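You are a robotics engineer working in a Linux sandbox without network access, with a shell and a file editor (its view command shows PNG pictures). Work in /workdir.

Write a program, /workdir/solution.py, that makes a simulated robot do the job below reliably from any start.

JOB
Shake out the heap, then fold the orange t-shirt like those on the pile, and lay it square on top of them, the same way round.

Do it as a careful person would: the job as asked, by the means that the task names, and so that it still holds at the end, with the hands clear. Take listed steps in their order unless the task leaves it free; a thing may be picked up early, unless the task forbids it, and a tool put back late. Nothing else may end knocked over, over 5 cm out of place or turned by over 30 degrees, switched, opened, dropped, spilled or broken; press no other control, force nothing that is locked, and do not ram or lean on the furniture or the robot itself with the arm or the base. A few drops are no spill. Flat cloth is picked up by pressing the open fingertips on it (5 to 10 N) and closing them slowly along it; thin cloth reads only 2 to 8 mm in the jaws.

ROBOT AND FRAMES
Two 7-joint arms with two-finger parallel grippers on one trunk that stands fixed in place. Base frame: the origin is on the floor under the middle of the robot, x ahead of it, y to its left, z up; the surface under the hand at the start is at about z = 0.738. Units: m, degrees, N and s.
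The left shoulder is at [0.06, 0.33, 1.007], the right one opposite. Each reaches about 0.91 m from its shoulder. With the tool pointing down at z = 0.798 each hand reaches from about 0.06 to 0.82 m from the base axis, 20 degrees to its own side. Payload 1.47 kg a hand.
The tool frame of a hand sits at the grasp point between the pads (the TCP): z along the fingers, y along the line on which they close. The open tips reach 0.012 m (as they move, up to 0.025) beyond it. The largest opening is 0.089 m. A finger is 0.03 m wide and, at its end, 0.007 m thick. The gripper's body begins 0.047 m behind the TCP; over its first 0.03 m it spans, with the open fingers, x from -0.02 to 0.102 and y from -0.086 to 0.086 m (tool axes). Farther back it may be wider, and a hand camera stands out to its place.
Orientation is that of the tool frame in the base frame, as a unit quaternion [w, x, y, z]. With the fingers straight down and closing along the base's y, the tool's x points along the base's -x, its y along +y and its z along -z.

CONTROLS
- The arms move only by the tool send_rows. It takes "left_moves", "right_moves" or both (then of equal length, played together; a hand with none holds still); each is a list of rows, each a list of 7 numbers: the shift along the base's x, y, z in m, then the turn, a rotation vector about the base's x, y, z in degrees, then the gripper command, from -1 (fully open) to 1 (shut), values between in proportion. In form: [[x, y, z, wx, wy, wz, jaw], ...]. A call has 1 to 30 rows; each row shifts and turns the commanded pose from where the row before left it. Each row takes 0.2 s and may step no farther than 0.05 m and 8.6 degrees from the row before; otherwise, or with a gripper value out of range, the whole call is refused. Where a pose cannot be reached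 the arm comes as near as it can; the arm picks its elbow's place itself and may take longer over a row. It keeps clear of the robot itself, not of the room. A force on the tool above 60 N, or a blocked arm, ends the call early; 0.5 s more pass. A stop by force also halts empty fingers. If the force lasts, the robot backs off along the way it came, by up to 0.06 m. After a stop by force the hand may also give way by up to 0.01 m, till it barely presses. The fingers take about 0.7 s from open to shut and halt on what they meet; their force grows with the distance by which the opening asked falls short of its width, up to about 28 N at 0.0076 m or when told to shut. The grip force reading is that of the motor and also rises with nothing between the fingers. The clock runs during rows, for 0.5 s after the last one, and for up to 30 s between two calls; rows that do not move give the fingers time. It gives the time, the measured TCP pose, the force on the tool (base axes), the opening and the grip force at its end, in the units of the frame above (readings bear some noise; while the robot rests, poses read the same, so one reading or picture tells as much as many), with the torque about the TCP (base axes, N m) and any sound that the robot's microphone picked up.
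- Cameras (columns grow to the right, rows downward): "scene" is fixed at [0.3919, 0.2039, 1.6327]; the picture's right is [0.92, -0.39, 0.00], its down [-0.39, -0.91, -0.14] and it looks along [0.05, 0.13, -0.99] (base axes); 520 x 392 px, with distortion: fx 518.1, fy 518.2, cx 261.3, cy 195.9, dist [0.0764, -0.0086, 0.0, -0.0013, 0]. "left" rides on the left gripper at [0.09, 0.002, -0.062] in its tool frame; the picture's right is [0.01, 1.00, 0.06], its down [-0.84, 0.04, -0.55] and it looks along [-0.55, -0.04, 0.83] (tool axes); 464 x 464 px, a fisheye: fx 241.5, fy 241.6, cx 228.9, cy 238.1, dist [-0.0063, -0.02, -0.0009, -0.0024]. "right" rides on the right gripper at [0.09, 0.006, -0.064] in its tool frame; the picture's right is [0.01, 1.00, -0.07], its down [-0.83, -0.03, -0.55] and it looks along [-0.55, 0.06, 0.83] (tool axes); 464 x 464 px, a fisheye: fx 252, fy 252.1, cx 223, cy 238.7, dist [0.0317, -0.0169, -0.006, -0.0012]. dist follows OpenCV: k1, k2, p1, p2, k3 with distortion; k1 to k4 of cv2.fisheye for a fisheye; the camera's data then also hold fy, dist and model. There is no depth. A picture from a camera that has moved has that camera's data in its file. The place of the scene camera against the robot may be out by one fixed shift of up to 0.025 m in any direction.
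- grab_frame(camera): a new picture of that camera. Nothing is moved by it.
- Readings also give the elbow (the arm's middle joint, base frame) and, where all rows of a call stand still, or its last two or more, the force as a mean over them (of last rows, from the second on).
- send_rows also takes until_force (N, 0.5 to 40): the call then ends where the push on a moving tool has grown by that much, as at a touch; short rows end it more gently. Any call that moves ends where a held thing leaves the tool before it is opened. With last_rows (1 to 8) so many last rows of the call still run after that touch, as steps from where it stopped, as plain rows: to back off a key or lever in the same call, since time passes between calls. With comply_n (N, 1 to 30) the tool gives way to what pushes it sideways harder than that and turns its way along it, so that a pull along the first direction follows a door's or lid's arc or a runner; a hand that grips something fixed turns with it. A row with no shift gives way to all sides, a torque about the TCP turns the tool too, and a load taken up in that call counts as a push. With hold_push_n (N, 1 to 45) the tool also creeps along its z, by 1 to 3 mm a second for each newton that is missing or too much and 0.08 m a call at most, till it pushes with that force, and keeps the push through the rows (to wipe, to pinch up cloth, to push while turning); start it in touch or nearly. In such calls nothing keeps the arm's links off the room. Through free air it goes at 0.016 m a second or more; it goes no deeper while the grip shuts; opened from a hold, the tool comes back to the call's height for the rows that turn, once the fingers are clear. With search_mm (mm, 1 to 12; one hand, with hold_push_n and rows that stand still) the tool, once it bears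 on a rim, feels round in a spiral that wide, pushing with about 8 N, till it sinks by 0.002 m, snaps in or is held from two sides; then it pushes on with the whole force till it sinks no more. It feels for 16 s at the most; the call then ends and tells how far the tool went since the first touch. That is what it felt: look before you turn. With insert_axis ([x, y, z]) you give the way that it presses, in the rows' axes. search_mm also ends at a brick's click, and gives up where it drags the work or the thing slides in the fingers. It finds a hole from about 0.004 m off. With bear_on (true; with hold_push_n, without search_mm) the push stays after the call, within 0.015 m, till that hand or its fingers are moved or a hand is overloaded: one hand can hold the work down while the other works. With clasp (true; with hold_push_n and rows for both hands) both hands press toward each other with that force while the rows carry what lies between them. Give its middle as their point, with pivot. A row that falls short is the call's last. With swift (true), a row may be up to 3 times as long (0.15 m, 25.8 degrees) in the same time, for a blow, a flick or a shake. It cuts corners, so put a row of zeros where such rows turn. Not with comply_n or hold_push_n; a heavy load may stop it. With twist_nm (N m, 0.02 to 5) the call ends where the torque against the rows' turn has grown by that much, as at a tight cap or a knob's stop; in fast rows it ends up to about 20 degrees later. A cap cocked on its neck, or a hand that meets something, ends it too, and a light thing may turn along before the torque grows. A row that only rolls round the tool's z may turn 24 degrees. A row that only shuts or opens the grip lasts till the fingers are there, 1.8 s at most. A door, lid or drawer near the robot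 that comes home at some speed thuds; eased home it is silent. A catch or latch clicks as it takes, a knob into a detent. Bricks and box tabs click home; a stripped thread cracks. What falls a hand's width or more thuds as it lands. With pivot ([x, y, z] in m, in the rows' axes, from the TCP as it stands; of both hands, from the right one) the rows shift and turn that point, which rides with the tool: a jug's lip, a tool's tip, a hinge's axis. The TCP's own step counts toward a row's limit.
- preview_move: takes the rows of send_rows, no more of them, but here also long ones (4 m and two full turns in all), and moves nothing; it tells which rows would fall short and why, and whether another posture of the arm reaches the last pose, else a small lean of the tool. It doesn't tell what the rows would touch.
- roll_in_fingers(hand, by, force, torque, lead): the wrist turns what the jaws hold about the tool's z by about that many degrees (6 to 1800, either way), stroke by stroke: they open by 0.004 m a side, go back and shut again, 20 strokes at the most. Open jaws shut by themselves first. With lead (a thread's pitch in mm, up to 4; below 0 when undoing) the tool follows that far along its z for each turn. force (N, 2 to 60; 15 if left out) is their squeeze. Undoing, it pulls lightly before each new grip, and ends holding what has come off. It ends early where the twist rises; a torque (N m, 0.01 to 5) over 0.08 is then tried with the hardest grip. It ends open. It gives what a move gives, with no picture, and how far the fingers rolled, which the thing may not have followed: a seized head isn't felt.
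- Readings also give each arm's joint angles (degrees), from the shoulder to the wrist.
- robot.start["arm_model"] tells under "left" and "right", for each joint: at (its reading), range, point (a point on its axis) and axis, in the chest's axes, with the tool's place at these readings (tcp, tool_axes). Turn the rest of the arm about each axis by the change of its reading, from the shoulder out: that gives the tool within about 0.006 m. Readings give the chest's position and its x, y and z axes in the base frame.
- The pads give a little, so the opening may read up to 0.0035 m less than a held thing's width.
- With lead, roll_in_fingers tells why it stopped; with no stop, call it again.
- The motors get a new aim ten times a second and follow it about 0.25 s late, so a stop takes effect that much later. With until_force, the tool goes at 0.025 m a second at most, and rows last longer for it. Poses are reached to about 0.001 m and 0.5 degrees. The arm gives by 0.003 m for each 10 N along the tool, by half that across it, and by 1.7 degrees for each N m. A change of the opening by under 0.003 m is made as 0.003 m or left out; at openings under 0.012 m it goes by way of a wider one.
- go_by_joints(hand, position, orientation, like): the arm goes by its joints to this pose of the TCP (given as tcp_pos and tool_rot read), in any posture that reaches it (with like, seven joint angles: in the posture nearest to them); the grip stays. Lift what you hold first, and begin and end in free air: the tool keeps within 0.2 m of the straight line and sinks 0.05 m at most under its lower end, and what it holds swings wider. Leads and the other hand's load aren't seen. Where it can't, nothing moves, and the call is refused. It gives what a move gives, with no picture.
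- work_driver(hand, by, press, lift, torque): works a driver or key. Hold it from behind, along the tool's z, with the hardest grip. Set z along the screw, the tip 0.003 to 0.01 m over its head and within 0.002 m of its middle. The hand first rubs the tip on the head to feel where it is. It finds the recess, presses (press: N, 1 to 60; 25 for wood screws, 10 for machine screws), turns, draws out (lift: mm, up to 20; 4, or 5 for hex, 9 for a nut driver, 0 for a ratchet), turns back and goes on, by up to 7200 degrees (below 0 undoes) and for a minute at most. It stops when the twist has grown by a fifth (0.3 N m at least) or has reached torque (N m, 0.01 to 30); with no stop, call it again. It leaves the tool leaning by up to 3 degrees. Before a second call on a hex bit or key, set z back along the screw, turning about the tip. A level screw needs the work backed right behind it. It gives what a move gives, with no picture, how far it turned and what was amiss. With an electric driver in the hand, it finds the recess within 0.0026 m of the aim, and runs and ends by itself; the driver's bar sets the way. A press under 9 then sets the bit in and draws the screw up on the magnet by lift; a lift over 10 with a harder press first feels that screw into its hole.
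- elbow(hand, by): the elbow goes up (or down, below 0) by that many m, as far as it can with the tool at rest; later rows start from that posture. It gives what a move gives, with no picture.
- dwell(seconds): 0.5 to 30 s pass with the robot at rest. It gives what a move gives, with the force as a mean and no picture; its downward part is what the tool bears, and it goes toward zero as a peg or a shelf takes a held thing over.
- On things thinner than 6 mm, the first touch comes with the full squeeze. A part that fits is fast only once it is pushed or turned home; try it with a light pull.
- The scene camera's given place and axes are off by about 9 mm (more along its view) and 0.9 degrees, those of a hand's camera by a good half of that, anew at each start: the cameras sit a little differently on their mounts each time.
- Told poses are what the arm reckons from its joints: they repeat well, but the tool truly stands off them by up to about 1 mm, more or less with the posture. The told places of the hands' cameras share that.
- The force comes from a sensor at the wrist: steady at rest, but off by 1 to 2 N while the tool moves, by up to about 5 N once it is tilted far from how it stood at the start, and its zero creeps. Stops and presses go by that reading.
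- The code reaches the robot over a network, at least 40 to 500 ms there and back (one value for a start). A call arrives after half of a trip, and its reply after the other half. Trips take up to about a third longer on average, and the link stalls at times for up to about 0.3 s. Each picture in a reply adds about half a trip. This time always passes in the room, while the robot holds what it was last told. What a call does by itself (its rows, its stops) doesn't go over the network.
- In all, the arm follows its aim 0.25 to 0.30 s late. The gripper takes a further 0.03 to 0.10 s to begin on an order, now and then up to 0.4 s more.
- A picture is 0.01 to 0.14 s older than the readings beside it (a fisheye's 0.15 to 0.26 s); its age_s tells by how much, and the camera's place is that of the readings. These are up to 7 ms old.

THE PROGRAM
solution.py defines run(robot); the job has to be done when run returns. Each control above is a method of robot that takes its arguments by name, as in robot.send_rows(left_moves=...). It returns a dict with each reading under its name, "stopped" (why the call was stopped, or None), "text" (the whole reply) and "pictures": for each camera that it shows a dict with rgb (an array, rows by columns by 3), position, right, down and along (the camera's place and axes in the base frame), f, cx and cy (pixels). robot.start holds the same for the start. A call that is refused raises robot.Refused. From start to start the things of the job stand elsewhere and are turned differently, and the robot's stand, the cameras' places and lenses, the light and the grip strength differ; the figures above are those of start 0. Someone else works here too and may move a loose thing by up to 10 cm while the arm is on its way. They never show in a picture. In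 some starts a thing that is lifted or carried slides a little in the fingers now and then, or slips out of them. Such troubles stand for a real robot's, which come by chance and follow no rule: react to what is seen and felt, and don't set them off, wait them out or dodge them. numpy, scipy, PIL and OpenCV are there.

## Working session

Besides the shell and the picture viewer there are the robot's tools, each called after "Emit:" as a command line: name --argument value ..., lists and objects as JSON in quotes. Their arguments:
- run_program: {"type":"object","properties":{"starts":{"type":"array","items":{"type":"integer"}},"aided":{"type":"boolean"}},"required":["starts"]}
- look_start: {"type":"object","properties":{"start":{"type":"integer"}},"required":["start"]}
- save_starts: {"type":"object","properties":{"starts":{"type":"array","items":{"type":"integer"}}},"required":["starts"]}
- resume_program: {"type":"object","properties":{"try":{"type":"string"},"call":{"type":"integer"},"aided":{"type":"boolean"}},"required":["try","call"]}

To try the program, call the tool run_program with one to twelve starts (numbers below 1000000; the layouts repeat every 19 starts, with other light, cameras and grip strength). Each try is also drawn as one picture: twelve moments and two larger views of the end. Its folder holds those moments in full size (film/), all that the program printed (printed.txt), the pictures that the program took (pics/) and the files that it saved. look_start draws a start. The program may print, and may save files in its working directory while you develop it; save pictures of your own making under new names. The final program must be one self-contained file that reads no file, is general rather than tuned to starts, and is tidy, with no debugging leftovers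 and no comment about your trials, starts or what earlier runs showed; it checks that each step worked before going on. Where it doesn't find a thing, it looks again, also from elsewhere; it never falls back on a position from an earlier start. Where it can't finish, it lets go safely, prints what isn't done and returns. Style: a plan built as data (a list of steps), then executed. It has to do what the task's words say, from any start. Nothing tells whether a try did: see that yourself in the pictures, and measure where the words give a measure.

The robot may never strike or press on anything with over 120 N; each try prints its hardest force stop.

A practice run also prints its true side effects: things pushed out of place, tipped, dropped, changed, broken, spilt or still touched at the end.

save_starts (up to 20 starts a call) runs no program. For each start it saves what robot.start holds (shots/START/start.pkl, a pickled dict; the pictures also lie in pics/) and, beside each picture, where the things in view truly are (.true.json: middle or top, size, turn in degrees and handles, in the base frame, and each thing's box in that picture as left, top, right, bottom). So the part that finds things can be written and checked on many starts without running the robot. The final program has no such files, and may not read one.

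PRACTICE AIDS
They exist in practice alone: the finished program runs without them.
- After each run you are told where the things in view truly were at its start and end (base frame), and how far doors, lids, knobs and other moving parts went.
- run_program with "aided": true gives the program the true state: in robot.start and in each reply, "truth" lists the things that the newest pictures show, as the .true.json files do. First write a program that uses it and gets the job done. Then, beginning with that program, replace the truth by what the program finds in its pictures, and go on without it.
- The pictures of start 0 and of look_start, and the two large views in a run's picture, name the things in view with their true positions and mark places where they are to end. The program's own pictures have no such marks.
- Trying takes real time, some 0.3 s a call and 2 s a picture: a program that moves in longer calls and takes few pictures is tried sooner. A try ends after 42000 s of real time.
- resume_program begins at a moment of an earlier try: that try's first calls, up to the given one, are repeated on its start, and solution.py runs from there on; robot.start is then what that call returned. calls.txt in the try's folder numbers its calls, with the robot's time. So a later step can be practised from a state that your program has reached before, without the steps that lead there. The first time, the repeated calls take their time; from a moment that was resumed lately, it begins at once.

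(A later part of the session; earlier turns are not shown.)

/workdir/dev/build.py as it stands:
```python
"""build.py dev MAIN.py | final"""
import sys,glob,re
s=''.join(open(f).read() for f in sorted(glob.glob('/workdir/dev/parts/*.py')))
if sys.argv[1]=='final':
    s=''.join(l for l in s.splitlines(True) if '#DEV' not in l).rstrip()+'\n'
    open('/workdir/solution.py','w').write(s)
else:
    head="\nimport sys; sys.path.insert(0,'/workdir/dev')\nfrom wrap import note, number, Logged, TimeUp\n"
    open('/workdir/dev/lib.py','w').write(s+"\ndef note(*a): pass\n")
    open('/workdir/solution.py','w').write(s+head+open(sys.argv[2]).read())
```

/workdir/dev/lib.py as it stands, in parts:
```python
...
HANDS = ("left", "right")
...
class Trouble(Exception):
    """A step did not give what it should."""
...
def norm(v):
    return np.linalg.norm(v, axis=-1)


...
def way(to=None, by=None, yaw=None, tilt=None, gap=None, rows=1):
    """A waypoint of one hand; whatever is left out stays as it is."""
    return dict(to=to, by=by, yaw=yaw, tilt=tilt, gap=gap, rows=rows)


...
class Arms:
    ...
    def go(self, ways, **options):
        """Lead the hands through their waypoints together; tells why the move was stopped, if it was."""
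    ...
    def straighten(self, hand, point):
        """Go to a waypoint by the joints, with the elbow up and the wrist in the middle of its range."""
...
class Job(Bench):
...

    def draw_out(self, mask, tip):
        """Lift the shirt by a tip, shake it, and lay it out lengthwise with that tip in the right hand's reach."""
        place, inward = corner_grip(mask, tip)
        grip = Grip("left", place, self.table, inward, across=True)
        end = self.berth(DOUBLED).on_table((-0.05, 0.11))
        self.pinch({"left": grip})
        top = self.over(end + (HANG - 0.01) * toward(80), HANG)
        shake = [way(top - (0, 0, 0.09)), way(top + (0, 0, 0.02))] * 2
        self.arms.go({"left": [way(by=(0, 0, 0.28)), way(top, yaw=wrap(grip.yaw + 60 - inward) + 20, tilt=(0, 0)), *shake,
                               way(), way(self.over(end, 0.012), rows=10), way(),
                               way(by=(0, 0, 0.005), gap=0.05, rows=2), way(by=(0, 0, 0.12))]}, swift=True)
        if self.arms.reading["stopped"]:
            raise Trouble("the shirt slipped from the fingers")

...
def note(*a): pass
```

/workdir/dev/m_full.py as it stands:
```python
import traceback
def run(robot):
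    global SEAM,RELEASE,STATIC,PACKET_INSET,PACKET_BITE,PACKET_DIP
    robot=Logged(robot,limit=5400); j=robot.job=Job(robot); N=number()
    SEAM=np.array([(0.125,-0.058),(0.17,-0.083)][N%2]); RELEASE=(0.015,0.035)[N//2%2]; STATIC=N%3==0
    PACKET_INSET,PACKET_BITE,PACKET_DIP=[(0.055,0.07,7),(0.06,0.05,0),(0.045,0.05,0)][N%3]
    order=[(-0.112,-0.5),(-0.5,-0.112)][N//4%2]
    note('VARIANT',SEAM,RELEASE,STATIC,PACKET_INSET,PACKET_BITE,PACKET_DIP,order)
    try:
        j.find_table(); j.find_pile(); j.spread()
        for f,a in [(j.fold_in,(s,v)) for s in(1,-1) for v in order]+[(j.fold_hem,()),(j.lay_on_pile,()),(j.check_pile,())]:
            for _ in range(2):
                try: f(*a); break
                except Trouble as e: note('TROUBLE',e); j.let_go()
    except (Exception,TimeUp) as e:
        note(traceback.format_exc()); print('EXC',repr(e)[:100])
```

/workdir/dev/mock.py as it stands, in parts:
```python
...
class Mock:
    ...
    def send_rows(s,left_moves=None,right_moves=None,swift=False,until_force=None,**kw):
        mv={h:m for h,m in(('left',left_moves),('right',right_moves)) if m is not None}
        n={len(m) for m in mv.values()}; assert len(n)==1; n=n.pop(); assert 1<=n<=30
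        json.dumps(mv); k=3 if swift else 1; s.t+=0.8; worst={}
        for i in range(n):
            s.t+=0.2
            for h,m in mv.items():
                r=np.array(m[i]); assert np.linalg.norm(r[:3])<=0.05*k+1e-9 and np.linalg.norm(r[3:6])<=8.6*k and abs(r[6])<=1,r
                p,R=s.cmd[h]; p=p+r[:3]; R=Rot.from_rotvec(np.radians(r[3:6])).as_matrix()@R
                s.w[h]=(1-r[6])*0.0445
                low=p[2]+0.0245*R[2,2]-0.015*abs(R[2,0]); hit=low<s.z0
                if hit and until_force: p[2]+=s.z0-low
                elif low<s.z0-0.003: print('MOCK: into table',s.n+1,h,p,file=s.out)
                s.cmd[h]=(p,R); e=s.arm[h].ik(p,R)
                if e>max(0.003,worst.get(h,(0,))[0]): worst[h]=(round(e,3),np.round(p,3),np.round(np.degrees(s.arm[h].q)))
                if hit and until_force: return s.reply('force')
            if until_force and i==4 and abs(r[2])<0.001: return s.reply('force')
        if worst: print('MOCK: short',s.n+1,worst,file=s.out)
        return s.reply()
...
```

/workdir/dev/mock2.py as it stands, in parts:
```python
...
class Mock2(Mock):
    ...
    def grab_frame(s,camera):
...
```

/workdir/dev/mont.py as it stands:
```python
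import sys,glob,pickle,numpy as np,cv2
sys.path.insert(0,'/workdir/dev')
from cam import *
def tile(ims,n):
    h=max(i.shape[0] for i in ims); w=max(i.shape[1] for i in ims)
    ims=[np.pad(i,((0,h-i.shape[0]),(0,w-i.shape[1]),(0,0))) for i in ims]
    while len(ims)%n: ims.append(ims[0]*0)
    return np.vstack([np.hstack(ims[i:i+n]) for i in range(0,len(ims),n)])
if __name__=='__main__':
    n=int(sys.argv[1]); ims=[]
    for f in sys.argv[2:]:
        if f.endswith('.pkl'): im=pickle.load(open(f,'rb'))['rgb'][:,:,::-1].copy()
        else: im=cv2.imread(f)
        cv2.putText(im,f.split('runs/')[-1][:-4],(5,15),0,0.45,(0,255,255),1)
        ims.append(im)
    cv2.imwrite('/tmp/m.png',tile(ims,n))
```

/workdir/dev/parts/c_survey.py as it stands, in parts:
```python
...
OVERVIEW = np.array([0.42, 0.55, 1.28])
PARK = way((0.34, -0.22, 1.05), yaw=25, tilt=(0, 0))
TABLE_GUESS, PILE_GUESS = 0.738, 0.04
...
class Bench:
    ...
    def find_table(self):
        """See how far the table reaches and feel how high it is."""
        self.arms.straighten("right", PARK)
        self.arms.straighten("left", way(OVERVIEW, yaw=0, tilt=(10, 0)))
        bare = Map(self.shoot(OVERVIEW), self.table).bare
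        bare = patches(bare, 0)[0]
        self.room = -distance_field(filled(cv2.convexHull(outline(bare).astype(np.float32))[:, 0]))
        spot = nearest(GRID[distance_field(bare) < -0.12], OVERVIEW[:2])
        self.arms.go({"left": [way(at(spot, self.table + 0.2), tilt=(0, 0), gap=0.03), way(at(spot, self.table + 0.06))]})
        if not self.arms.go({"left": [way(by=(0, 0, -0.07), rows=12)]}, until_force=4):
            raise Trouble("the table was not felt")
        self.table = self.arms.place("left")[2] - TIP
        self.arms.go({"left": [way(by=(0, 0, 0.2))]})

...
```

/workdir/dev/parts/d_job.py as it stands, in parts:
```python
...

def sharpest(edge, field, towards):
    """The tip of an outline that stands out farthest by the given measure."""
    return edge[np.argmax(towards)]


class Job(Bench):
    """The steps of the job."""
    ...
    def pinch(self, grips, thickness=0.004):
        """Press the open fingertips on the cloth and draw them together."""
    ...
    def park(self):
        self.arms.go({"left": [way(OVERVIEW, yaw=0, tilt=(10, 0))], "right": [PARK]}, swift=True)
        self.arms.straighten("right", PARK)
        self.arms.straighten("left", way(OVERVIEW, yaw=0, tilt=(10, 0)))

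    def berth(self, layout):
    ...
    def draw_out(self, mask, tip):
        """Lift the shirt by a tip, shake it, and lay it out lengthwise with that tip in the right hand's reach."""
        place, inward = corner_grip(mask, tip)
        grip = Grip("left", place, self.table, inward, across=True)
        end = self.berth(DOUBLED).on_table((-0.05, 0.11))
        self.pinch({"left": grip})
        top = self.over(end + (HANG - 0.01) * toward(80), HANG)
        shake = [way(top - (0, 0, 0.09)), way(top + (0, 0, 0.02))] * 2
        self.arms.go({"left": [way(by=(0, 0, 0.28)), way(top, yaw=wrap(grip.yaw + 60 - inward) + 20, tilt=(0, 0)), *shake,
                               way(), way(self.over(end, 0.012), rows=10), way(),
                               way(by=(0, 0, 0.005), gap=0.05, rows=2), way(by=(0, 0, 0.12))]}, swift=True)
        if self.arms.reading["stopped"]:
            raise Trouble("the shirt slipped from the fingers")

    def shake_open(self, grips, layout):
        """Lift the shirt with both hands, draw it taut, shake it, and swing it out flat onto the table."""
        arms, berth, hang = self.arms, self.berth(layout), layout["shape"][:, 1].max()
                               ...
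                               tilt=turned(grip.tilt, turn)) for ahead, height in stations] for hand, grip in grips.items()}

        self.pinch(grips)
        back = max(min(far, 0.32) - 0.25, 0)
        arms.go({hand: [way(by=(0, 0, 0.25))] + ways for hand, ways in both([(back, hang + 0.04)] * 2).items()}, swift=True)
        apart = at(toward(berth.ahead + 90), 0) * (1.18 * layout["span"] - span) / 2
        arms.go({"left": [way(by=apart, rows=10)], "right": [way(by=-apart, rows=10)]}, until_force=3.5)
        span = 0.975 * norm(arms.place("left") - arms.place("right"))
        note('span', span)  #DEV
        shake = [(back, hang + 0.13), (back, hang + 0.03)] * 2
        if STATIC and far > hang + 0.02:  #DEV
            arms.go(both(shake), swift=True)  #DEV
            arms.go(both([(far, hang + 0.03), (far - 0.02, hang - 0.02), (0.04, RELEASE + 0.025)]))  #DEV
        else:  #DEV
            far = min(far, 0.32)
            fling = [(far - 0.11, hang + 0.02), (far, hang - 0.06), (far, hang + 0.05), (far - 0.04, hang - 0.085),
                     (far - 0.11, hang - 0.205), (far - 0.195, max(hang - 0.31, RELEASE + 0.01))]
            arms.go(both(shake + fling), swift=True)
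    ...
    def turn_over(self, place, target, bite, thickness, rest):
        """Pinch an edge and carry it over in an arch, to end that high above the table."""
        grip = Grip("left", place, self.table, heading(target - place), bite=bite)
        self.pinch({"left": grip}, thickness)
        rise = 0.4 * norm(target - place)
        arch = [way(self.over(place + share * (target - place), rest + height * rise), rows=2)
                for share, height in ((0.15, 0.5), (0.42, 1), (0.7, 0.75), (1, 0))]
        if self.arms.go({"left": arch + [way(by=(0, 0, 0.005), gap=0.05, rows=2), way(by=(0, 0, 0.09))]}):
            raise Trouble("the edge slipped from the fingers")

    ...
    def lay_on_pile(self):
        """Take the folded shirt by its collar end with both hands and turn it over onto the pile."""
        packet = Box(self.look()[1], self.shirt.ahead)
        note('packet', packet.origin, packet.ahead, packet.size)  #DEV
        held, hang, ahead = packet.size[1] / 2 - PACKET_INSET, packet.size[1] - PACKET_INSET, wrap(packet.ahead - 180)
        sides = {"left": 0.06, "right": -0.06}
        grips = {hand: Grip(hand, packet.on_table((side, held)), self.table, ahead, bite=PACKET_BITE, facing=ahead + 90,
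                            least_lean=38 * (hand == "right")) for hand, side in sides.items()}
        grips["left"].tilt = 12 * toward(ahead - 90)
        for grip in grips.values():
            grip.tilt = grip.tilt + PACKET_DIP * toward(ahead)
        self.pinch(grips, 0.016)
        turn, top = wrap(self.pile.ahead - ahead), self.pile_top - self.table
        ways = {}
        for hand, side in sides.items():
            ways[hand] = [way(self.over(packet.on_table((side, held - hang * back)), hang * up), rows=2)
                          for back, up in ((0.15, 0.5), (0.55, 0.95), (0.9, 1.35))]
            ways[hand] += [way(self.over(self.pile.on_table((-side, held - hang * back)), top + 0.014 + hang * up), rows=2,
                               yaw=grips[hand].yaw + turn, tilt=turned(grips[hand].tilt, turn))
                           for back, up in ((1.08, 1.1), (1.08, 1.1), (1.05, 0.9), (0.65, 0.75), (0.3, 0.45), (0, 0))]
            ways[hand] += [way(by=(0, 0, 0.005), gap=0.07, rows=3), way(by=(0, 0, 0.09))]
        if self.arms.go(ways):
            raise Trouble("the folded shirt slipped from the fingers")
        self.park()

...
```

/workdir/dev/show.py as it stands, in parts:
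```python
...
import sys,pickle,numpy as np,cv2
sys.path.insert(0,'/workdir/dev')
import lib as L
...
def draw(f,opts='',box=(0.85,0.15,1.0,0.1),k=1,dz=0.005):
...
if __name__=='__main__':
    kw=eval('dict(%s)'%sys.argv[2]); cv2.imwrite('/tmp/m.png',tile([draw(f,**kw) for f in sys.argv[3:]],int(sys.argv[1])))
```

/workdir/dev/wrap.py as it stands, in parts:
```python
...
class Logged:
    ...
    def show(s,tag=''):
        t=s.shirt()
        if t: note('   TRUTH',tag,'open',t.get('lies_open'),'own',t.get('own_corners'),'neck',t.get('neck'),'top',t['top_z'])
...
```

```bash
cd /workdir; python3 - <<'E'
p='dev/parts/d_job.py'; s=open(p).read()
s=s.replace('''def sharpest(edge, field, towards):
    """The tip of an outline that stands out farthest by the given measure."""
    return edge[np.argmax(towards)]


''','')
s=s.replace('''            raise Trouble("the shirt slipped from the fingers")

    def shake_open''','''            raise Trouble("the shirt slipped from the fingers")
        self.park()

    def shake_open''')
s=s.replace('''        self.arms.go({"left": [way(OVERVIEW, yaw=0, tilt=(10, 0))], "right": [PARK]}, swift=True)
        self.arms.straighten("right", PARK)
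        self.arms.straighten("left", way(OVERVIEW, yaw=0, tilt=(10, 0)))
''','''        self.arms.go({hand: [PARK[hand]] for hand in HANDS}, swift=True)
        for hand in HANDS:
            if abs(self.arms.reading[hand + "_joint angles"][2]) > 40:
                self.arms.straighten(hand, PARK[hand])
''')
s=s.replace('''        rise = 0.4 * norm(target - place)
''','''        self.robot.grab_frame(camera="left")  #DEV
        rise = 0.4 * norm(target - place)
''')
s=s.replace('''        self.pinch(grips, 0.016)
''','''        self.pinch(grips, 0.016)
        self.robot.grab_frame(camera="left")  #DEV
''')
s=s.replace('''        if self.arms.go(ways):
''','''        self.arms.go({hand: ways[hand][:3] for hand in ways}); ways = {hand: ways[hand][3:] for hand in ways}  #DEV
        self.robot.grab_frame(camera="left"); self.robot.show('carried')  #DEV
        if self.arms.go(ways):
''')
s=s.replace('''        note('span', span)  #DEV
''','''        note('span', span); self.robot.grab_frame(camera="left")  #DEV
''')
open(p,'w').write(s)
p='dev/parts/c_survey.py'; s=open(p).read()
s=s.replace('''PARK = way((0.34, -0.22, 1.05), yaw=25, tilt=(0, 0))''','''PARK = {"right": way((0.34, -0.18, 1.05), yaw=30, tilt=(0, 0)), "left": way(OVERVIEW, yaw=0, tilt=(10, 0))}''')
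s=s.replace('''        self.arms.straighten("right", PARK)
        self.arms.straighten("left", way(OVERVIEW, yaw=0, tilt=(10, 0)))
''','''        for hand, point in PARK.items():
            self.arms.straighten(hand, point)
''')
open(p,'w').write(s)
E
sed -i 's/STATIC=N%3==0/STATIC=N in (0,3,5,6,9,10)/' dev/m_full.py; sed -i "s/        if worst: print('MOCK: short',s.n+1,worst,file=s.out)/        if worst and s.n>getattr(s,'said',-9)+3: s.said=s.n; print('MOCK: short',s.n+1,worst,file=s.out)/" dev/mock.py; python3 dev/build.py dev dev/m_full.py;  python3 dev/mock2.py 3
```

```text
MOCK: arms near 12 0.1
3 ok 271 mount [ 0.0029  0.0024  0.0035  0.0027  0.0039 -0.0039] pile [0.409 0.03 ] 0.6 0.733
```

```bash
cd /workdir; sed -i 's/way((0.34, -0.18, 1.05), yaw=30/way((0.36, -0.4, 1.05), yaw=0/' dev/parts/c_survey.py; python3 dev/build.py dev dev/m_full.py; grep -n "^PARK" solution.py
```

```text
485:PARK = {"right": way((0.36, -0.4, 1.05), yaw=0, tilt=(0, 0)), "left": way(OVERVIEW, yaw=0, tilt=(10, 0))}
```

Emit:
run_program --starts '[0,1,2,3,4,5,6,7,8,9,10,11]' --aided true

```text
start 0: the program ran to its end; ended at 389 s after 212 calls; force stops 0; side effects: none; picture: runs/006_start0/film.png
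truly, at the start (base frame, m): orange t-shirt middle [0.524, 0.34, 0.77], its own corners (two of the hem, then the upper outer ends) [[0.446, 0.345, 0.74], [0.518, 0.346, 0.74], [0.562, 0.237, 0.739], [0.479, 0.423, 0.739]], the middle of its top edge [0.605, 0.308, 0.743], 21% lying open; folded orange t-shirt middle [0.486, 0.068, 0.768]; folded orange t-shirt middle [0.489, 0.075, 0.748]
truly, at the end (base frame, m): orange t-shirt middle [0.467, 0.052, 0.799], its own corners (two of the hem, then the upper outer ends) [[0.415, 0.067, 0.81], [0.544, 0.048, 0.789], [0.478, 0.106, 0.8], [0.461, 0.051, 0.802]], the middle of its top edge [0.561, 0.109, 0.781], 24% lying open

start 1: the program ran to its end; ended at 376 s after 205 calls; force stops 0; side effects: none; picture: runs/006_start1/film.png
truly, at the start (base frame, m): orange t-shirt middle [0.48, 0.391, 0.784], its own corners (two of the hem, then the upper outer ends) [[0.473, 0.347, 0.751], [0.453, 0.398, 0.751], [0.471, 0.507, 0.75], [0.537, 0.351, 0.75]], the middle of its top edge [0.481, 0.421, 0.806], 19% lying open; folded orange t-shirt middle [0.44, 0.143, 0.779]; folded orange t-shirt middle [0.445, 0.149, 0.759]
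truly, at the end (base frame, m): orange t-shirt middle [0.366, 0.536, 0.756], its own corners (two of the hem, then the upper outer ends) [[0.565, 0.393, 0.768], [0.561, 0.696, 0.76], [0.298, 0.761, 0.756], [0.264, 0.284, 0.756]], the middle of its top edge [0.367, 0.522, 0.751], 71% lying open
EXC Trouble('the shirt would not lie flat')

start 2: the program ran to its end; ended at 385 s after 193 calls; force stops 0; side effects: none; picture: runs/006_start2/film.png
truly, at the start (base frame, m): orange t-shirt middle [0.425, 0.317, 0.777], its own corners (two of the hem, then the upper outer ends) [[0.487, 0.31, 0.751], [0.462, 0.292, 0.751], [0.425, 0.234, 0.751], [0.423, 0.4, 0.751]], the middle of its top edge [0.373, 0.266, 0.764], 22% lying open; folded orange t-shirt middle [0.44, 0.075, 0.779]; folded orange t-shirt middle [0.442, 0.083, 0.759]
truly, at the end (base frame, m): orange t-shirt middle [0.451, 0.565, 0.761], its own corners (two of the hem, then the upper outer ends) [[0.555, 0.785, 0.759], [0.513, 0.592, 0.751], [0.419, 0.288, 0.768], [0.471, 0.743, 0.752]], the middle of its top edge [0.476, 0.486, 0.751], 39% lying open
EXC Trouble('the shirt would not lie flat')

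start 3: the program ran to its end; ended at 437 s after 206 calls; force stops 0; side effects: none; picture: runs/006_start3/film.png
truly, at the start (base frame, m): orange t-shirt middle [0.424, 0.315, 0.768], its own corners (two of the hem, then the upper outer ends) [[0.399, 0.257, 0.734], [0.407, 0.298, 0.734], [0.48, 0.309, 0.734], [0.466, 0.228, 0.734]], the middle of its top edge [0.431, 0.382, 0.734], 19% lying open; folded orange t-shirt middle [0.409, 0.03, 0.762]; folded orange t-shirt middle [0.414, 0.036, 0.743]
truly, at the end (base frame, m): orange t-shirt middle [0.423, 0.524, 0.748], its own corners (two of the hem, then the upper outer ends) [[0.45, 0.743, 0.749], [0.298, 0.627, 0.74], [0.384, 0.329, 0.757], [0.462, 0.652, 0.734]], the middle of its top edge [0.401, 0.446, 0.735], 45% lying open
EXC Trouble('the shirt would not lie flat')

start 4: the program ran to its end; ended at 387 s after 207 calls; force stops 1, the hardest at 212 N; side effects: none; picture: runs/006_start4/film.png
truly, at the start (base frame, m): orange t-shirt middle [0.437, 0.426, 0.769], its own corners (two of the hem, then the upper outer ends) [[0.447, 0.373, 0.74], [0.42, 0.418, 0.74], [0.44, 0.478, 0.739], [0.518, 0.372, 0.739]], the middle of its top edge [0.443, 0.486, 0.764], 19% lying open; folded orange t-shirt middle [0.418, 0.063, 0.768]; folded orange t-shirt middle [0.422, 0.07, 0.748]
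truly, at the end (base frame, m): orange t-shirt middle [0.357, 0.561, 0.743], its own corners (two of the hem, then the upper outer ends) [[0.26, 0.295, 0.743], [0.445, 0.516, 0.74], [0.269, 0.821, 0.752], [0.54, 0.439, 0.752]], the middle of its top edge [0.459, 0.688, 0.74], 62% lying open
EXC Trouble('the shirt would not lie flat')

start 5: the program ran to its end; ended at 411 s after 221 calls; force stops 0; side effects: none; picture: runs/006_start5/film.png
truly, at the start (base frame, m): orange t-shirt middle [0.474, 0.322, 0.775], its own corners (two of the hem, then the upper outer ends) [[0.482, 0.288, 0.741], [0.505, 0.311, 0.741], [0.534, 0.381, 0.74], [0.551, 0.248, 0.744]], the middle of its top edge [0.456, 0.385, 0.745], 17% lying open; folded orange t-shirt middle [0.401, -0.004, 0.769]; folded orange t-shirt middle [0.406, 0.003, 0.749]
truly, at the end (base frame, m): orange t-shirt middle [0.377, 0.541, 0.744], its own corners (two of the hem, then the upper outer ends) [[0.301, 0.813, 0.745], [0.48, 0.56, 0.741], [0.285, 0.28, 0.744], [0.556, 0.672, 0.746]], the middle of its top edge [0.488, 0.418, 0.741], 61% lying open
EXC Trouble('the shirt would not lie flat')

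start 6: the program ran to its end; ended at 496 s after 261 calls; force stops 0; side effects: none; picture: runs/006_start6/film.png
truly, at the start (base frame, m): orange t-shirt middle [0.537, 0.315, 0.775], its own corners (two of the hem, then the upper outer ends) [[0.586, 0.234, 0.744], [0.558, 0.271, 0.744], [0.558, 0.392, 0.743], [0.588, 0.269, 0.773]], the middle of its top edge [0.53, 0.364, 0.759], 17% lying open; folded orange t-shirt middle [0.588, 0.031, 0.772]; folded orange t-shirt middle [0.588, 0.039, 0.752]
truly, at the end (base frame, m): orange t-shirt middle [0.559, 0.032, 0.8], its own corners (two of the hem, then the upper outer ends) [[0.632, 0.112, 0.791], [0.481, 0.092, 0.773], [0.572, 0.076, 0.805], [0.576, 0.024, 0.8]], the middle of its top edge [0.64, 0.115, 0.801], 26% lying open

start 7: the program ran to its end; ended at 393 s after 202 calls; force stops 0; side effects: none; picture: runs/006_start7/film.png
truly, at the start (base frame, m): orange t-shirt middle [0.449, 0.378, 0.774], its own corners (two of the hem, then the upper outer ends) [[0.528, 0.385, 0.743], [0.456, 0.374, 0.743], [0.397, 0.475, 0.743], [0.505, 0.303, 0.743]], the middle of its top edge [0.365, 0.398, 0.747], 20% lying open; folded orange t-shirt middle [0.47, -0.006, 0.772]; folded orange t-shirt middle [0.476, 0.0, 0.752]
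truly, at the end (base frame, m): orange t-shirt middle [0.321, 0.506, 0.751], its own corners (two of the hem, then the upper outer ends) [[0.27, 0.728, 0.744], [0.369, 0.558, 0.747], [0.277, 0.245, 0.744], [0.418, 0.651, 0.761]], the middle of its top edge [0.416, 0.4, 0.757], 45% lying open
EXC Trouble('the shirt would not lie flat')

start 8: the program ran to its end; ended at 430 s after 230 calls; force stops 0; side effects: none; picture: runs/006_start8/film.png
truly, at the start (base frame, m): orange t-shirt middle [0.486, 0.363, 0.772], its own corners (two of the hem, then the upper outer ends) [[0.56, 0.378, 0.745], [0.492, 0.387, 0.745], [0.406, 0.407, 0.789], [0.538, 0.294, 0.744]], the middle of its top edge [0.397, 0.407, 0.749], 19% lying open; folded orange t-shirt middle [0.492, 0.043, 0.773]; folded orange t-shirt middle [0.499, 0.047, 0.753]
truly, at the end (base frame, m): orange t-shirt middle [0.464, 0.098, 0.787], its own corners (two of the hem, then the upper outer ends) [[0.436, 0.245, 0.745], [0.571, 0.179, 0.752], [0.525, 0.082, 0.787], [0.496, 0.075, 0.794]], the middle of its top edge [0.582, 0.038, 0.788], 36% lying open

start 9: the program ran to its end; ended at 421 s after 209 calls; force stops 0; side effects: none; picture: runs/006_start9/film.png
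truly, at the start (base frame, m): orange t-shirt middle [0.486, 0.336, 0.774], its own corners (two of the hem, then the upper outer ends) [[0.565, 0.334, 0.743], [0.493, 0.331, 0.743], [0.446, 0.439, 0.743], [0.534, 0.255, 0.743]], the middle of its top edge [0.405, 0.366, 0.747], 20% lying open; folded orange t-shirt middle [0.439, 0.03, 0.771]; folded orange t-shirt middle [0.446, 0.034, 0.752]
truly, at the end (base frame, m): orange t-shirt middle [0.4, 0.556, 0.747], its own corners (two of the hem, then the upper outer ends) [[0.612, 0.701, 0.753], [0.595, 0.387, 0.749], [0.282, 0.316, 0.753], [0.332, 0.809, 0.755]], the middle of its top edge [0.385, 0.55, 0.748], 75% lying open
EXC Trouble('the shirt would not lie flat')

start 10: the program ran to its end; ended at 268 s after 145 calls; force stops 0; side effects: none; picture: runs/006_start10/film.png
truly, at the start (base frame, m): orange t-shirt middle [0.502, 0.372, 0.773], its own corners (two of the hem, then the upper outer ends) [[0.423, 0.371, 0.743], [0.495, 0.377, 0.743], [0.545, 0.271, 0.742], [0.452, 0.451, 0.742]], the middle of its top edge [0.584, 0.345, 0.746], 21% lying open; folded orange t-shirt middle [0.398, 0.067, 0.771]; folded orange t-shirt middle [0.401, 0.075, 0.751]
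truly, at the end (base frame, m): orange t-shirt middle [0.364, 0.048, 0.8], its own corners (two of the hem, then the upper outer ends) [[0.35, 0.059, 0.784], [0.46, 0.018, 0.792], [0.398, 0.045, 0.792], [0.392, 0.069, 0.816]], the middle of its top edge [0.459, 0.081, 0.783], 26% lying open

start 11: the program ran to its end; ended at 407 s after 201 calls; force stops 0; side effects: none; picture: runs/006_start11/film.png
truly, at the start (base frame, m): orange t-shirt middle [0.446, 0.392, 0.782], its own corners (two of the hem, then the upper outer ends) [[0.507, 0.387, 0.751], [0.458, 0.381, 0.751], [0.395, 0.421, 0.75], [0.504, 0.309, 0.75]], the middle of its top edge [0.397, 0.373, 0.751], 18% lying open; folded orange t-shirt middle [0.504, 0.153, 0.779]; folded orange t-shirt middle [0.509, 0.159, 0.759]
truly, at the end (base frame, m): orange t-shirt middle [0.421, 0.559, 0.76], its own corners (two of the hem, then the upper outer ends) [[0.459, 0.8, 0.765], [0.505, 0.606, 0.77], [0.428, 0.297, 0.754], [0.408, 0.725, 0.75]], the middle of its top edge [0.488, 0.48, 0.751], 39% lying open
EXC Trouble('the shirt would not lie flat')
```

```bash
cd /workdir; grep -h "EXTRA\|TROUBLE\|REFUSED" runs/006_*/log.txt | sed 's/ [lr]:\[.*EXTRA/ /' | cut -c1-260 | head -20; grep -B3 -A2 "212" runs/006_start4/log.txt | grep -B3 -A2 "212 N" | cut -c1-330
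cat > dev/seq.py <<'E'
"""seq.py RUN starts: the looks of the spreading, one row a start"""
import sys,glob,re,numpy as np,cv2
sys.path.insert(0,'/workdir/dev')
from show import *
rows=[]; k=float(sys.argv[2]); W=int(1900/(k*400))
for n in sys.argv[3:]:
    d=f'runs/{sys.argv[1]}_start{n}'; log=open(d+'/log.txt').read(); ims=[]
    parts=re.split(r'\[(\d+)\] spread/look/shoot real \d+\n(?!\[\d+\] spread/look)',log)
    for c,txt in zip(parts[1::2],parts[2::2]):
        im=draw(f'{d}/p{int(c):03d}_spread_l.pkl','t',(0.8,0.17,0.96,0.16),k); im[:16]=0
        m=re.search(r'STATE area (\S+) fit (None|\((\S+),.*, (-?1)\)) (\w+)',txt); act=re.search(r'ACT (.*)',txt)
        act=act[1] if act else 'A' if 'draw_out' in txt else 'B' if 'length' in txt else 'C' if 'shake_open' in txt else 'F'
        cv2.putText(im,f"{n}/{c} a{float(m[1]):.2f}"+(f" e{float(m[3])*1e3:.1f} {m[4]}" if m[3] else '')+(' K ' if m[5]=='True' else ' ')+act+('!' if 'TROUBLE' in txt else ''),(2,11),0,0.4,(0,255,255),1); ims.append(im)
    rows+=ims+[ims[0]*0]*(-len(ims)%W)
cv2.imwrite('/tmp/m.png',tile(rows,W))
E
python3 dev/seq.py 006 0.58 0 1 2 3
```

```text
[160] spread/shake_open real 68 t=297.5 stopped in row 10 (right hand): the force on the tool passed its limit at 212 N (the readi ['stops so far: 1, the hardest at 212 N']
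[161] spread/shake_open real 44 t=299.7  ['stops so far: 1, the hardest at 212 N']
[162] spread/shake_open/park real 2 t=302.2  ['stops so far: 1, the hardest at 212 N']
[163] spread/look/shoot real 1 t=303.4  ['stops so far: 1, the hardest at 212 N']
[165] spread/draw_out/pinch real 1 t=305.5  ['stops so far: 1, the hardest at 212 N']
[166] spread/draw_out/pinch real 6 t=306.9  ['stops so far: 1, the hardest at 212 N']
[167] spread/draw_out/pinch real 23 t=308.5 stopped in row 4 (left hand): the force on the tool changed by as much as was asked; the c ['stops so far: 1, the hardest at 212 N']
[168] spread/draw_out/pinch real 34 t=310.3  ['stops so far: 1, the hardest at 212 N']
[169] spread/draw_out real 110 t=316.6  ['stops so far: 1, the hardest at 212 N']
[170] spread/draw_out/park real 2 t=319.0  ['stops so far: 1, the hardest at 212 N']
[171] spread/look/shoot real 1 t=320.2  ['stops so far: 1, the hardest at 212 N']
[173] spread/shake_open/pinch real 1 t=322.1  ['stops so far: 1, the hardest at 212 N']
[174] spread/shake_open/pinch real 1 t=323.9  ['stops so far: 1, the hardest at 212 N']
[175] spread/shake_open/pinch real 18 t=325.9  ['stops so far: 1, the hardest at 212 N']
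[176] spread/shake_open/pinch real 25 t=327.4 stopped in row 4 (left hand): the force on the tool changed by as much as was asked; the c ['stops so far: 1, the hardest at 212 N']
[177] spread/shake_open/pinch real 31 t=328.9 stopped in row 4 (right hand): the force on the tool changed by as much as was asked; the  ['stops so far: 1, the hardest at 212 N']
[178] spread/shake_open/pinch real 42 t=330.7  ['stops so far: 1, the hardest at 212 N']
[179] spread/shake_open real 56 t=333.1  ['stops so far: 1, the hardest at 212 N']
[180] spread/shake_open real 51 t=335.4 stopped in row 7 (left hand): the force on the tool changed by as much as was asked; the c ['stops so far: 1, the hardest at 212 N']
[182] spread/shake_open real 60 t=338.2  ['stops so far: 1, the hardest at 212 N']
[158] spread/shake_open real 52 t=294.5 stopped in row 8 (right hand): the force on the tool changed by as much as was asked; the  l:[0.3499, 0.7894, 1.1123] F[0.1, -3.1, -0.1] w0.0033 q[-28, 18, -39, 74, 11, 92, 12] r:[0.3498, 0.2309, 1.114] F[0.5, 3.5, -0.2] w0.004 q[53, 26, 9, 62, 4, 82, -41]
span 0.5445
[159] spread/shake_open real 3
[160] spread/shake_open real 68 t=297.5 stopped in row 10 (right hand): the force on the tool passed its limit at 212 N (the readi l:[0.4447, 0.8177, 0.8349] F[-0.9, -5.3, -3.1] w0.0033 q[-28, 41, -31, 87, 24, 57, 12] r:[0.4358, 0.2672, 0.7949] F[2.9, 5.2, 10.7] w0.004 q[50, 53, 8, 70, 4, 49, -50] EXTRA['stops so far: 1, the har
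   TRUTH flung open 0.48 own [[0.471, 0.591, 0.766], [0.45, 0.84, 0.815], [0.656, 0.657, 0.745], [0.437, 0.258, 0.773]] neck [0.567, 0.417, 0.74] top 0.819
[161] spread/shake_open real 44 t=299.7  l:[0.2799, 0.8181, 0.8719] F[0.3, 0.1, -0.3] w0.0502 q[-31, 22, -38, 110, 17, 53, 0] r:[0.2749, 0.2611, 0.8427] F[0.3, 0.3, -0.6] w0.0502 q[59, 33, 11, 96, 3, 44, -36] EXTRA['stops so far: 1, the hardest at 212 N']
[162] spread/shake_open/park real 2 t=302.2  l:[0.4202, 0.5505, 1.2811] F[-0.4, -0.5, 0.3] w0.0502 q[-8, -5, -25, 70, 3, 106, -31] r:[0.3605, -0.3981, 1.0507] F[0.5, 0.5, -0.3] w0.0502 q[16, -37, -21, 133, -13, 82, 0] EXTRA['stops so far: 1, the hardest at 212 N']
[163] spread/look/shoot real 1 t=303.4  l:[0.4203, 0.5504, 1.281] F[-0.4, -0.6, 0.2] w0.0502 q[-8, -5, -25, 70, 3, 106, -31] EXTRA['stops so far: 1, the hardest at 212 N']
[164] spread/look/shoot real 1
   TRUTH look open 0.58 own [[0.338, 0.525, 0.756], [0.233, 0.742, 0.745], [0.527, 0.649, 0.745], [0.281, 0.252, 0.74]] neck [0.477, 0.39, 0.74] top 0.767
STATE area 0.6489 fit (0.006113292043177963, array([ 0.3161,  0.5071,  4.1521,  5.3873,  0.0564, -0.0431, -0.0023, -0.0082]), -1) True
[165] spread/draw_out/pinch real 1 t=305.5  l:[0.5095, 0.6454, 0.9072] F[0.9, 0.8, 2.0] w0.0399 q[-13, 20, -25, 104, 10, 58, 9] EXTRA['stops so far: 1, the hardest at 212 N']
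[166] spread/draw_out/pinch real 6 t=306.9  l:[0.5087, 0.6447, 0.7745] F[0.0, 0.0, 0.3] w0.0399 q[-16, 32, -21, 110, 17, 41, 5] EXTRA['stops so far: 1, the hardest at 212 N']
[167] spread/draw_out/pinch real 23 t=308.5 stopped in row 4 (left hand): the force on the tool changed by as much as was asked; the c l:[0.5099, 0.6437, 0.765] F[0.1, 0.4, 1.8] w0.0399 q[-14, 34, -22, 110, 18, 40, 4] EXTRA['stops so far: 1, the hardest at 212 N']
[168] spread/draw_out/pinch real 34 t=310.3  l:[0.5156, 0.651, 0.7652] F[-1.5, -1.0, 6.1] w0.0036 q[-15, 35, -22, 107, 18, 42, 4] EXTRA['stops so far: 1, the hardest at 212 N']
[169] spread/draw_out real 110 t=316.6  l:[0.3897, 0.3205, 0.8968] F[0.1, 0.4, 0.7] w0.0495 q[-10, -23, 12, 151, 6, 51, -103] EXTRA['stops so far: 1, the hardest at 212 N']
[170] spread/draw_out/park real 2 t=319.0  l:[0.4205, 0.5508, 1.2773] F[-0.3, -0.1, 0.2] w0.0495 q[-37, -5, 2, 71, 6, 105, -33] r:[0.3604, -0.3996, 1.0511] F[0.3, 0.5, -0.8] w0.0502 q[16, -37, -21, 133, -13, 82, 0] EXTRA['stops so far: 1, the hardest at 212 N']
[171] spread/look/shoot real 1 t=320.2  l:[0.4205, 0.5507, 1.2773] F[-0.4, -0.3, 0.2] w0.0495 q[-37, -5, 2, 71, 6, 105, -33] EXTRA['stops so far: 1, the hardest at 212 N']
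[172] spread/look/shoot real 1
   TRUTH look open 0.4 own [[0.475, 0.804, 0.742], [0.465, 0.594, 0.74], [0.386, 0.309, 0.749], [0.377, 0.777, 0.74]] neck [0.318, 0.557, 0.74] top 0.776
STATE area 0.4355 fit None False
length 0.5152
berth [0.28 0.27] 0.0 far 0.395 span 0.4895 turn 9.7609
[173] spread/shake_open/pinch real 1 t=322.1  l:[0.4727, 0.7887, 0.9083] F[0.7, -0.2, 2.3] w0.0396 q[-44, 32, -6, 84, 4, 65, 25] EXTRA['stops so far: 1, the hardest at 212 N']
[174] spread/shake_open/pinch real 1 t=323.9  r:[0.3892, 0.3151, 0.9053] F[1.3, 0.5, 0.6] w0.0399 q[56, 49, 9, 59, -2, 62, -33] EXTRA['stops so far: 1, the hardest at 212 N']
[175] spread/shake_open/pinch real 18 t=325.9  l:[0.4716, 0.7884, 0.7747] F[0.2, 0.0, 0.2] w0.0396 q[-43, 41, -6, 91, 5, 48, 24] r:[0.3889, 0.3163, 0.7764] F[0.5, 0.4, -0.2] w0.0399 q[56, 59, 9, 61, -3, 52, -33] EXTRA['stops so far: 1, the hardest at 212 N']
[176] spread/shake_open/pinch real 25 t=327.4 stopped in row 4 (left hand): the force on the tool changed by as much as was asked; the c l:[0.4718, 0.789, 0.765] F[0.2, 0.1, 1.6] w0.0396 q[-43, 43, -6, 90, 5, 47, 24] EXTRA['stops so far: 1, the hardest at 212 N']
[177] spread/shake_open/pinch real 31 t=328.9 stopped in row 4 (right hand): the force on the tool changed by as much as was asked; the  r:[0.3885, 0.316, 0.7648] F[0.5, 0.0, 0.9] w0.0399 q[56, 60, 9, 61, -3, 51, -33] EXTRA['stops so far: 1, the hardest at 212 N']
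[178] spread/shake_open/pinch real 42 t=330.7  l:[0.4748, 0.7977, 0.765] F[-0.3, -1.9, 5.0] w0.004 q[-44, 44, -6, 87, 5, 49, 24] r:[0.3885, 0.3093, 0.7656] F[-1.5, 3.1, 5.5] w0.004 q[56, 59, 10, 64, -3, 49, -34] EXTRA['stops so far: 1, the hardest at 212 N']
[179] spread/shake_open real 56 t=333.1  l:[0.3493, 0.7597, 1.11] F[0.0, -0.5, -0.2] w0.004 q[-45, 9, -13, 83, 2, 88, 27] r:[0.3502, 0.2662, 1.1066] F[0.8, 0.7, 0.1] w0.004 q[52, 28, 15, 62, -1, 75, -40] EXTRA['stops so far: 1, the hardest at 212 N']
[180] spread/shake_open real 51 t=335.4 stopped in row 7 (left hand): the force on the tool changed by as much as was asked; the c l:[0.3503, 0.7903, 1.1128] F[0.4, -3.4, -0.1] w0.004 q[-47, 16, -14, 73, 4, 92, 25] r:[0.3493, 0.2398, 1.1129] F[0.4, 3.6, -0.4] w0.004 q[51, 29, 15, 58, 0, 83, -41] EXTRA['stops so far: 1, the harde
span 0.5367
[181] spread/shake_open real 3
[182] spread/shake_open real 60 t=338.2  l:[0.4097, 0.81, 0.7966] F[1.1, -1.6, 3.4] w0.004 q[-46, 35, -10, 98, 9, 46, 25] r:[0.4091, 0.2717, 0.7954] F[1.9, 2.3, -1.6] w0.004 q[50, 51, 12, 72, -3, 50, -46] EXTRA['stops so far: 1, the hardest at 212 N']
   TRUTH flung open 0.41 own [[0.411, 0.833, 0.782], [0.5, 0.567, 0.745], [0.409, 0.266, 0.777], [0.576, 0.651, 0.773]] neck [0.508, 0.425, 0.754] top 0.793
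[183] spread/shake_open real 41 t=341.1  l:[0.2805, 0.8077, 0.873] F[0.2, 0.1, 0.1] w0.0505 q[-51, 17, -15, 112, 6, 52, 15] r:[0.2812, 0.2706, 0.8721] F[0.4, 0.5, -0.1] w0.0495 q[56, 33, 15, 91, -3, 49, -35] EXTRA['stops so far: 1, the hardest at 212 N']
[184] spread/shake_open/park real 1 t=342.8  l:[0.4197, 0.5501, 1.2783] F[0.1, 0.5, -0.6] w0.0505 q[-32, -5, -3, 72, 5, 105, -32] r:[0.3592, -0.3995, 1.0503] F[0.5, 0.4, 0.3] w0.0495 q[12, -36, -19, 133, -10, 81, -2] EXTRA['stops so far: 1, the hardest at 212 N']
[185] spread/look/shoot real 1 t=344.0  l:[0.4197, 0.55, 1.2801] F[-0.5, -0.2, 0.1] w0.0505 q[-32, -5, -3, 71, 6, 106, -33] EXTRA['stops so far: 1, the hardest at 212 N']
[186] spread/look/shoot real 1
   TRUTH look open 0.49 own [[0.271, 0.802, 0.747], [0.403, 0.556, 0.745], [0.283, 0.268, 0.749], [0.478, 0.644, 0.77]] neck [0.417, 0.416, 0.756] top 0.775
STATE area 0.5468 fit None False
[187] spread/draw_out/pinch real 2 t=346.9  l:[0.2716, 0.7805, 0.9031] F[-0.1, 0.0, 0.3] w0.0403 q[-49, 9, -17, 117, 3, 54, 44] EXTRA['stops so far: 1, the hardest at 212 N']
[188] spread/draw_out/pinch real 6 t=348.9  l:[0.2705, 0.7806, 0.7754] F[0.2, -0.1, 0.2] w0.0403 q[-54, 23, -11, 122, 7, 35, 41] EXTRA['stops so far: 1, the hardest at 212 N']
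[189] spread/draw_out/pinch real 16 t=350.4 stopped in row 4 (left hand): the force on the tool changed by as much as was asked; the c l:[0.2702, 0.7822, 0.7622] F[0.4, -0.3, 1.0] w0.0403 q[-55, 25, -10, 122, 8, 34, 40] EXTRA['stops so far: 1, the hardest at 212 N']
[190] spread/draw_out/pinch real 26 t=352.3  l:[0.268, 0.7902, 0.7628] F[1.0, -3.6, 5.7] w0.0036 q[-55, 26, -11, 120, 8, 35, 39] EXTRA['stops so far: 1, the hardest at 212 N']
[191] spread/draw_out real 122 t=359.7  l:[0.3893, 0.3215, 0.8973] F[0.3, -0.2, -0.1] w0.0502 q[-30, -26, 31, 150, 16, 53, -112] EXTRA['stops so far: 1, the hardest at 212 N']
[192] spread/draw_out/park real 2 t=362.1  l:[0.419, 0.5518, 1.2772] F[-0.2, -0.4, 0.4] w0.0502 q[-59, -6, 21, 72, 8, 105, -35] r:[0.3585, -0.4012, 1.0514] F[0.0, 0.4, -0.1] w0.0495 q[12, -36, -19, 133, -11, 82, -2] EXTRA['stops so far: 1, the hardest at 212 N']
[193] spread/look/shoot real 1 t=363.4  l:[0.4191, 0.5518, 1.2772] F[-0.1, -0.4, 0.3] w0.0502 q[-59, -6, 21, 72, 8, 105, -35] EXTRA['stops so far: 1, the hardest at 212 N']
[194] spread/look/shoot real 1
   TRUTH look open 0.39 own [[0.387, 0.317, 0.747], [0.347, 0.584, 0.761], [0.447, 0.824, 0.751], [0.411, 0.591, 0.739]] neck [0.491, 0.726, 0.74] top 0.778
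STATE area 0.4253 fit None False
length 0.5205
berth [0.28 0.27] 0.0 far 0.395 span 0.4945 turn 7.404
[195] spread/shake_open/pinch real 1 t=365.4  l:[0.4513, 0.8111, 0.9] F[0.3, 0.4, -0.8] w0.0399 q[-59, 34, 11, 82, -6, 66, 37] EXTRA['stops so far: 1, the hardest at 212 N']
[196] spread/shake_open/pinch real 2 t=368.2  r:[0.3925, 0.3314, 0.9031] F[0.2, 0.2, 0.1] w0.0396 q[55, 50, 14, 59, -9, 57, -8] EXTRA['stops so far: 1, the hardest at 212 N']
[197] spread/shake_open/pinch real 19 t=370.2  l:[0.4524, 0.8115, 0.7765] F[0.2, -0.1, 0.2] w0.0399 q[-58, 43, 9, 88, -7, 50, 37] r:[0.3911, 0.3324, 0.7751] F[0.3, 0.4, -0.1] w0.0396 q[56, 61, 12, 60, -11, 48, -8] EXTRA['stops so far: 1, the hardest at 212 N']
[198] spread/shake_open/pinch real 28 t=371.7 stopped in row 4 (left hand): the force on the tool changed by as much as was asked; the c l:[0.4517, 0.8124, 0.7648] F[0.6, 0.2, 2.1] w0.0399 q[-59, 44, 10, 89, -9, 48, 38] EXTRA['stops so far: 1, the hardest at 212 N']
[199] spread/shake_open/pinch real 27 t=373.1 stopped in row 4 (right hand): the force on the tool changed by as much as was asked; the  r:[0.3909, 0.3306, 0.7654] F[0.2, 0.0, 0.9] w0.0396 q[56, 62, 12, 60, -11, 47, -7] EXTRA['stops so far: 1, the hardest at 212 N']
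[200] spread/shake_open/pinch real 39 t=374.9  l:[0.4537, 0.8214, 0.7649] F[-0.5, -2.8, 6.8] w0.005 q[-59, 45, 10, 86, -9, 49, 37] r:[0.3894, 0.3254, 0.7659] F[0.4, 4.0, 6.0] w0.004 q[55, 60, 12, 64, -11, 45, -7] EXTRA['stops so far: 1, the hardest at 212 N']
[201] spread/shake_open/pinch real 18 t=375.7  l:[0.4536, 0.8214, 0.7649] F[-0.2, -2.6, 6.5] w0.005 q[-59, 45, 10, 86, -9, 49, 37] r:[0.3894, 0.3254, 0.7659] F[0.3, 3.9, 6.3] w0.004 q[55, 60, 12, 64, -11, 45, -7] EXTRA['stops so far: 1, the hardest at 212 N']
[202] spread/shake_open real 37 t=377.5  l:[0.3491, 0.7658, 1.1089] F[0.0, -0.2, -0.7] w0.005 q[-62, 10, 6, 82, -1, 88, 36] r:[0.3489, 0.2673, 1.1072] F[-0.1, 1.3, -0.4] w0.004 q[51, 29, 18, 60, -6, 76, -15] EXTRA['stops so far: 1, the hardest at 212 N']
[203] spread/shake_open real 37 t=379.8 stopped in row 7 (right hand): the force on the tool changed by as much as was asked; the  l:[0.3503, 0.7926, 1.1139] F[0.3, -3.1, -0.1] w0.005 q[-62, 16, 5, 73, -1, 91, 34] r:[0.3504, 0.2417, 1.1137] F[0.2, 3.3, -0.1] w0.004 q[50, 28, 19, 61, -5, 81, -17] EXTRA['stops so far: 1, the harde
span 0.5371
[204] spread/shake_open real 2
[205] spread/shake_open real 49 t=382.6  l:[0.4078, 0.8083, 0.7929] F[0.8, -2.7, 1.9] w0.0043 q[-59, 35, 6, 98, -4, 46, 40] r:[0.4062, 0.2665, 0.7851] F[0.6, 1.4, -2.9] w0.004 q[48, 49, 15, 80, -9, 42, -19] EXTRA['stops so far: 1, the hardest at 212 N']
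   TRUTH flung open 0.5 own [[0.405, 0.253, 0.767], [0.542, 0.508, 0.74], [0.408, 0.823, 0.778], [0.586, 0.435, 0.762]] neck [0.555, 0.679, 0.74] top 0.793
[206] spread/shake_open real 30 t=385.4  l:[0.2793, 0.8072, 0.8712] F[0.3, -0.2, 0.4] w0.0502 q[-68, 17, 2, 112, -1, 51, 27] r:[0.2795, 0.2694, 0.8709] F[0.2, 0.3, 0.2] w0.0502 q[55, 31, 17, 96, -9, 43, -7] EXTRA['stops so far: 1, the hardest at 212 N']
[207] spread/shake_open/park real 1 t=387.0  l:[0.4191, 0.5517, 1.2792] F[0.3, 0.8, -1.0] w0.0502 q[-54, -5, 17, 71, 8, 106, -34] r:[0.3593, -0.3996, 1.0507] F[-0.2, 0.7, 0.1] w0.0502 q[11, -36, -18, 133, -10, 81, -3] EXTRA['stops so far: 1, the hardest at 212 N']
Traceback (most recent call last):
  File "solution.py", line 835, in run
```

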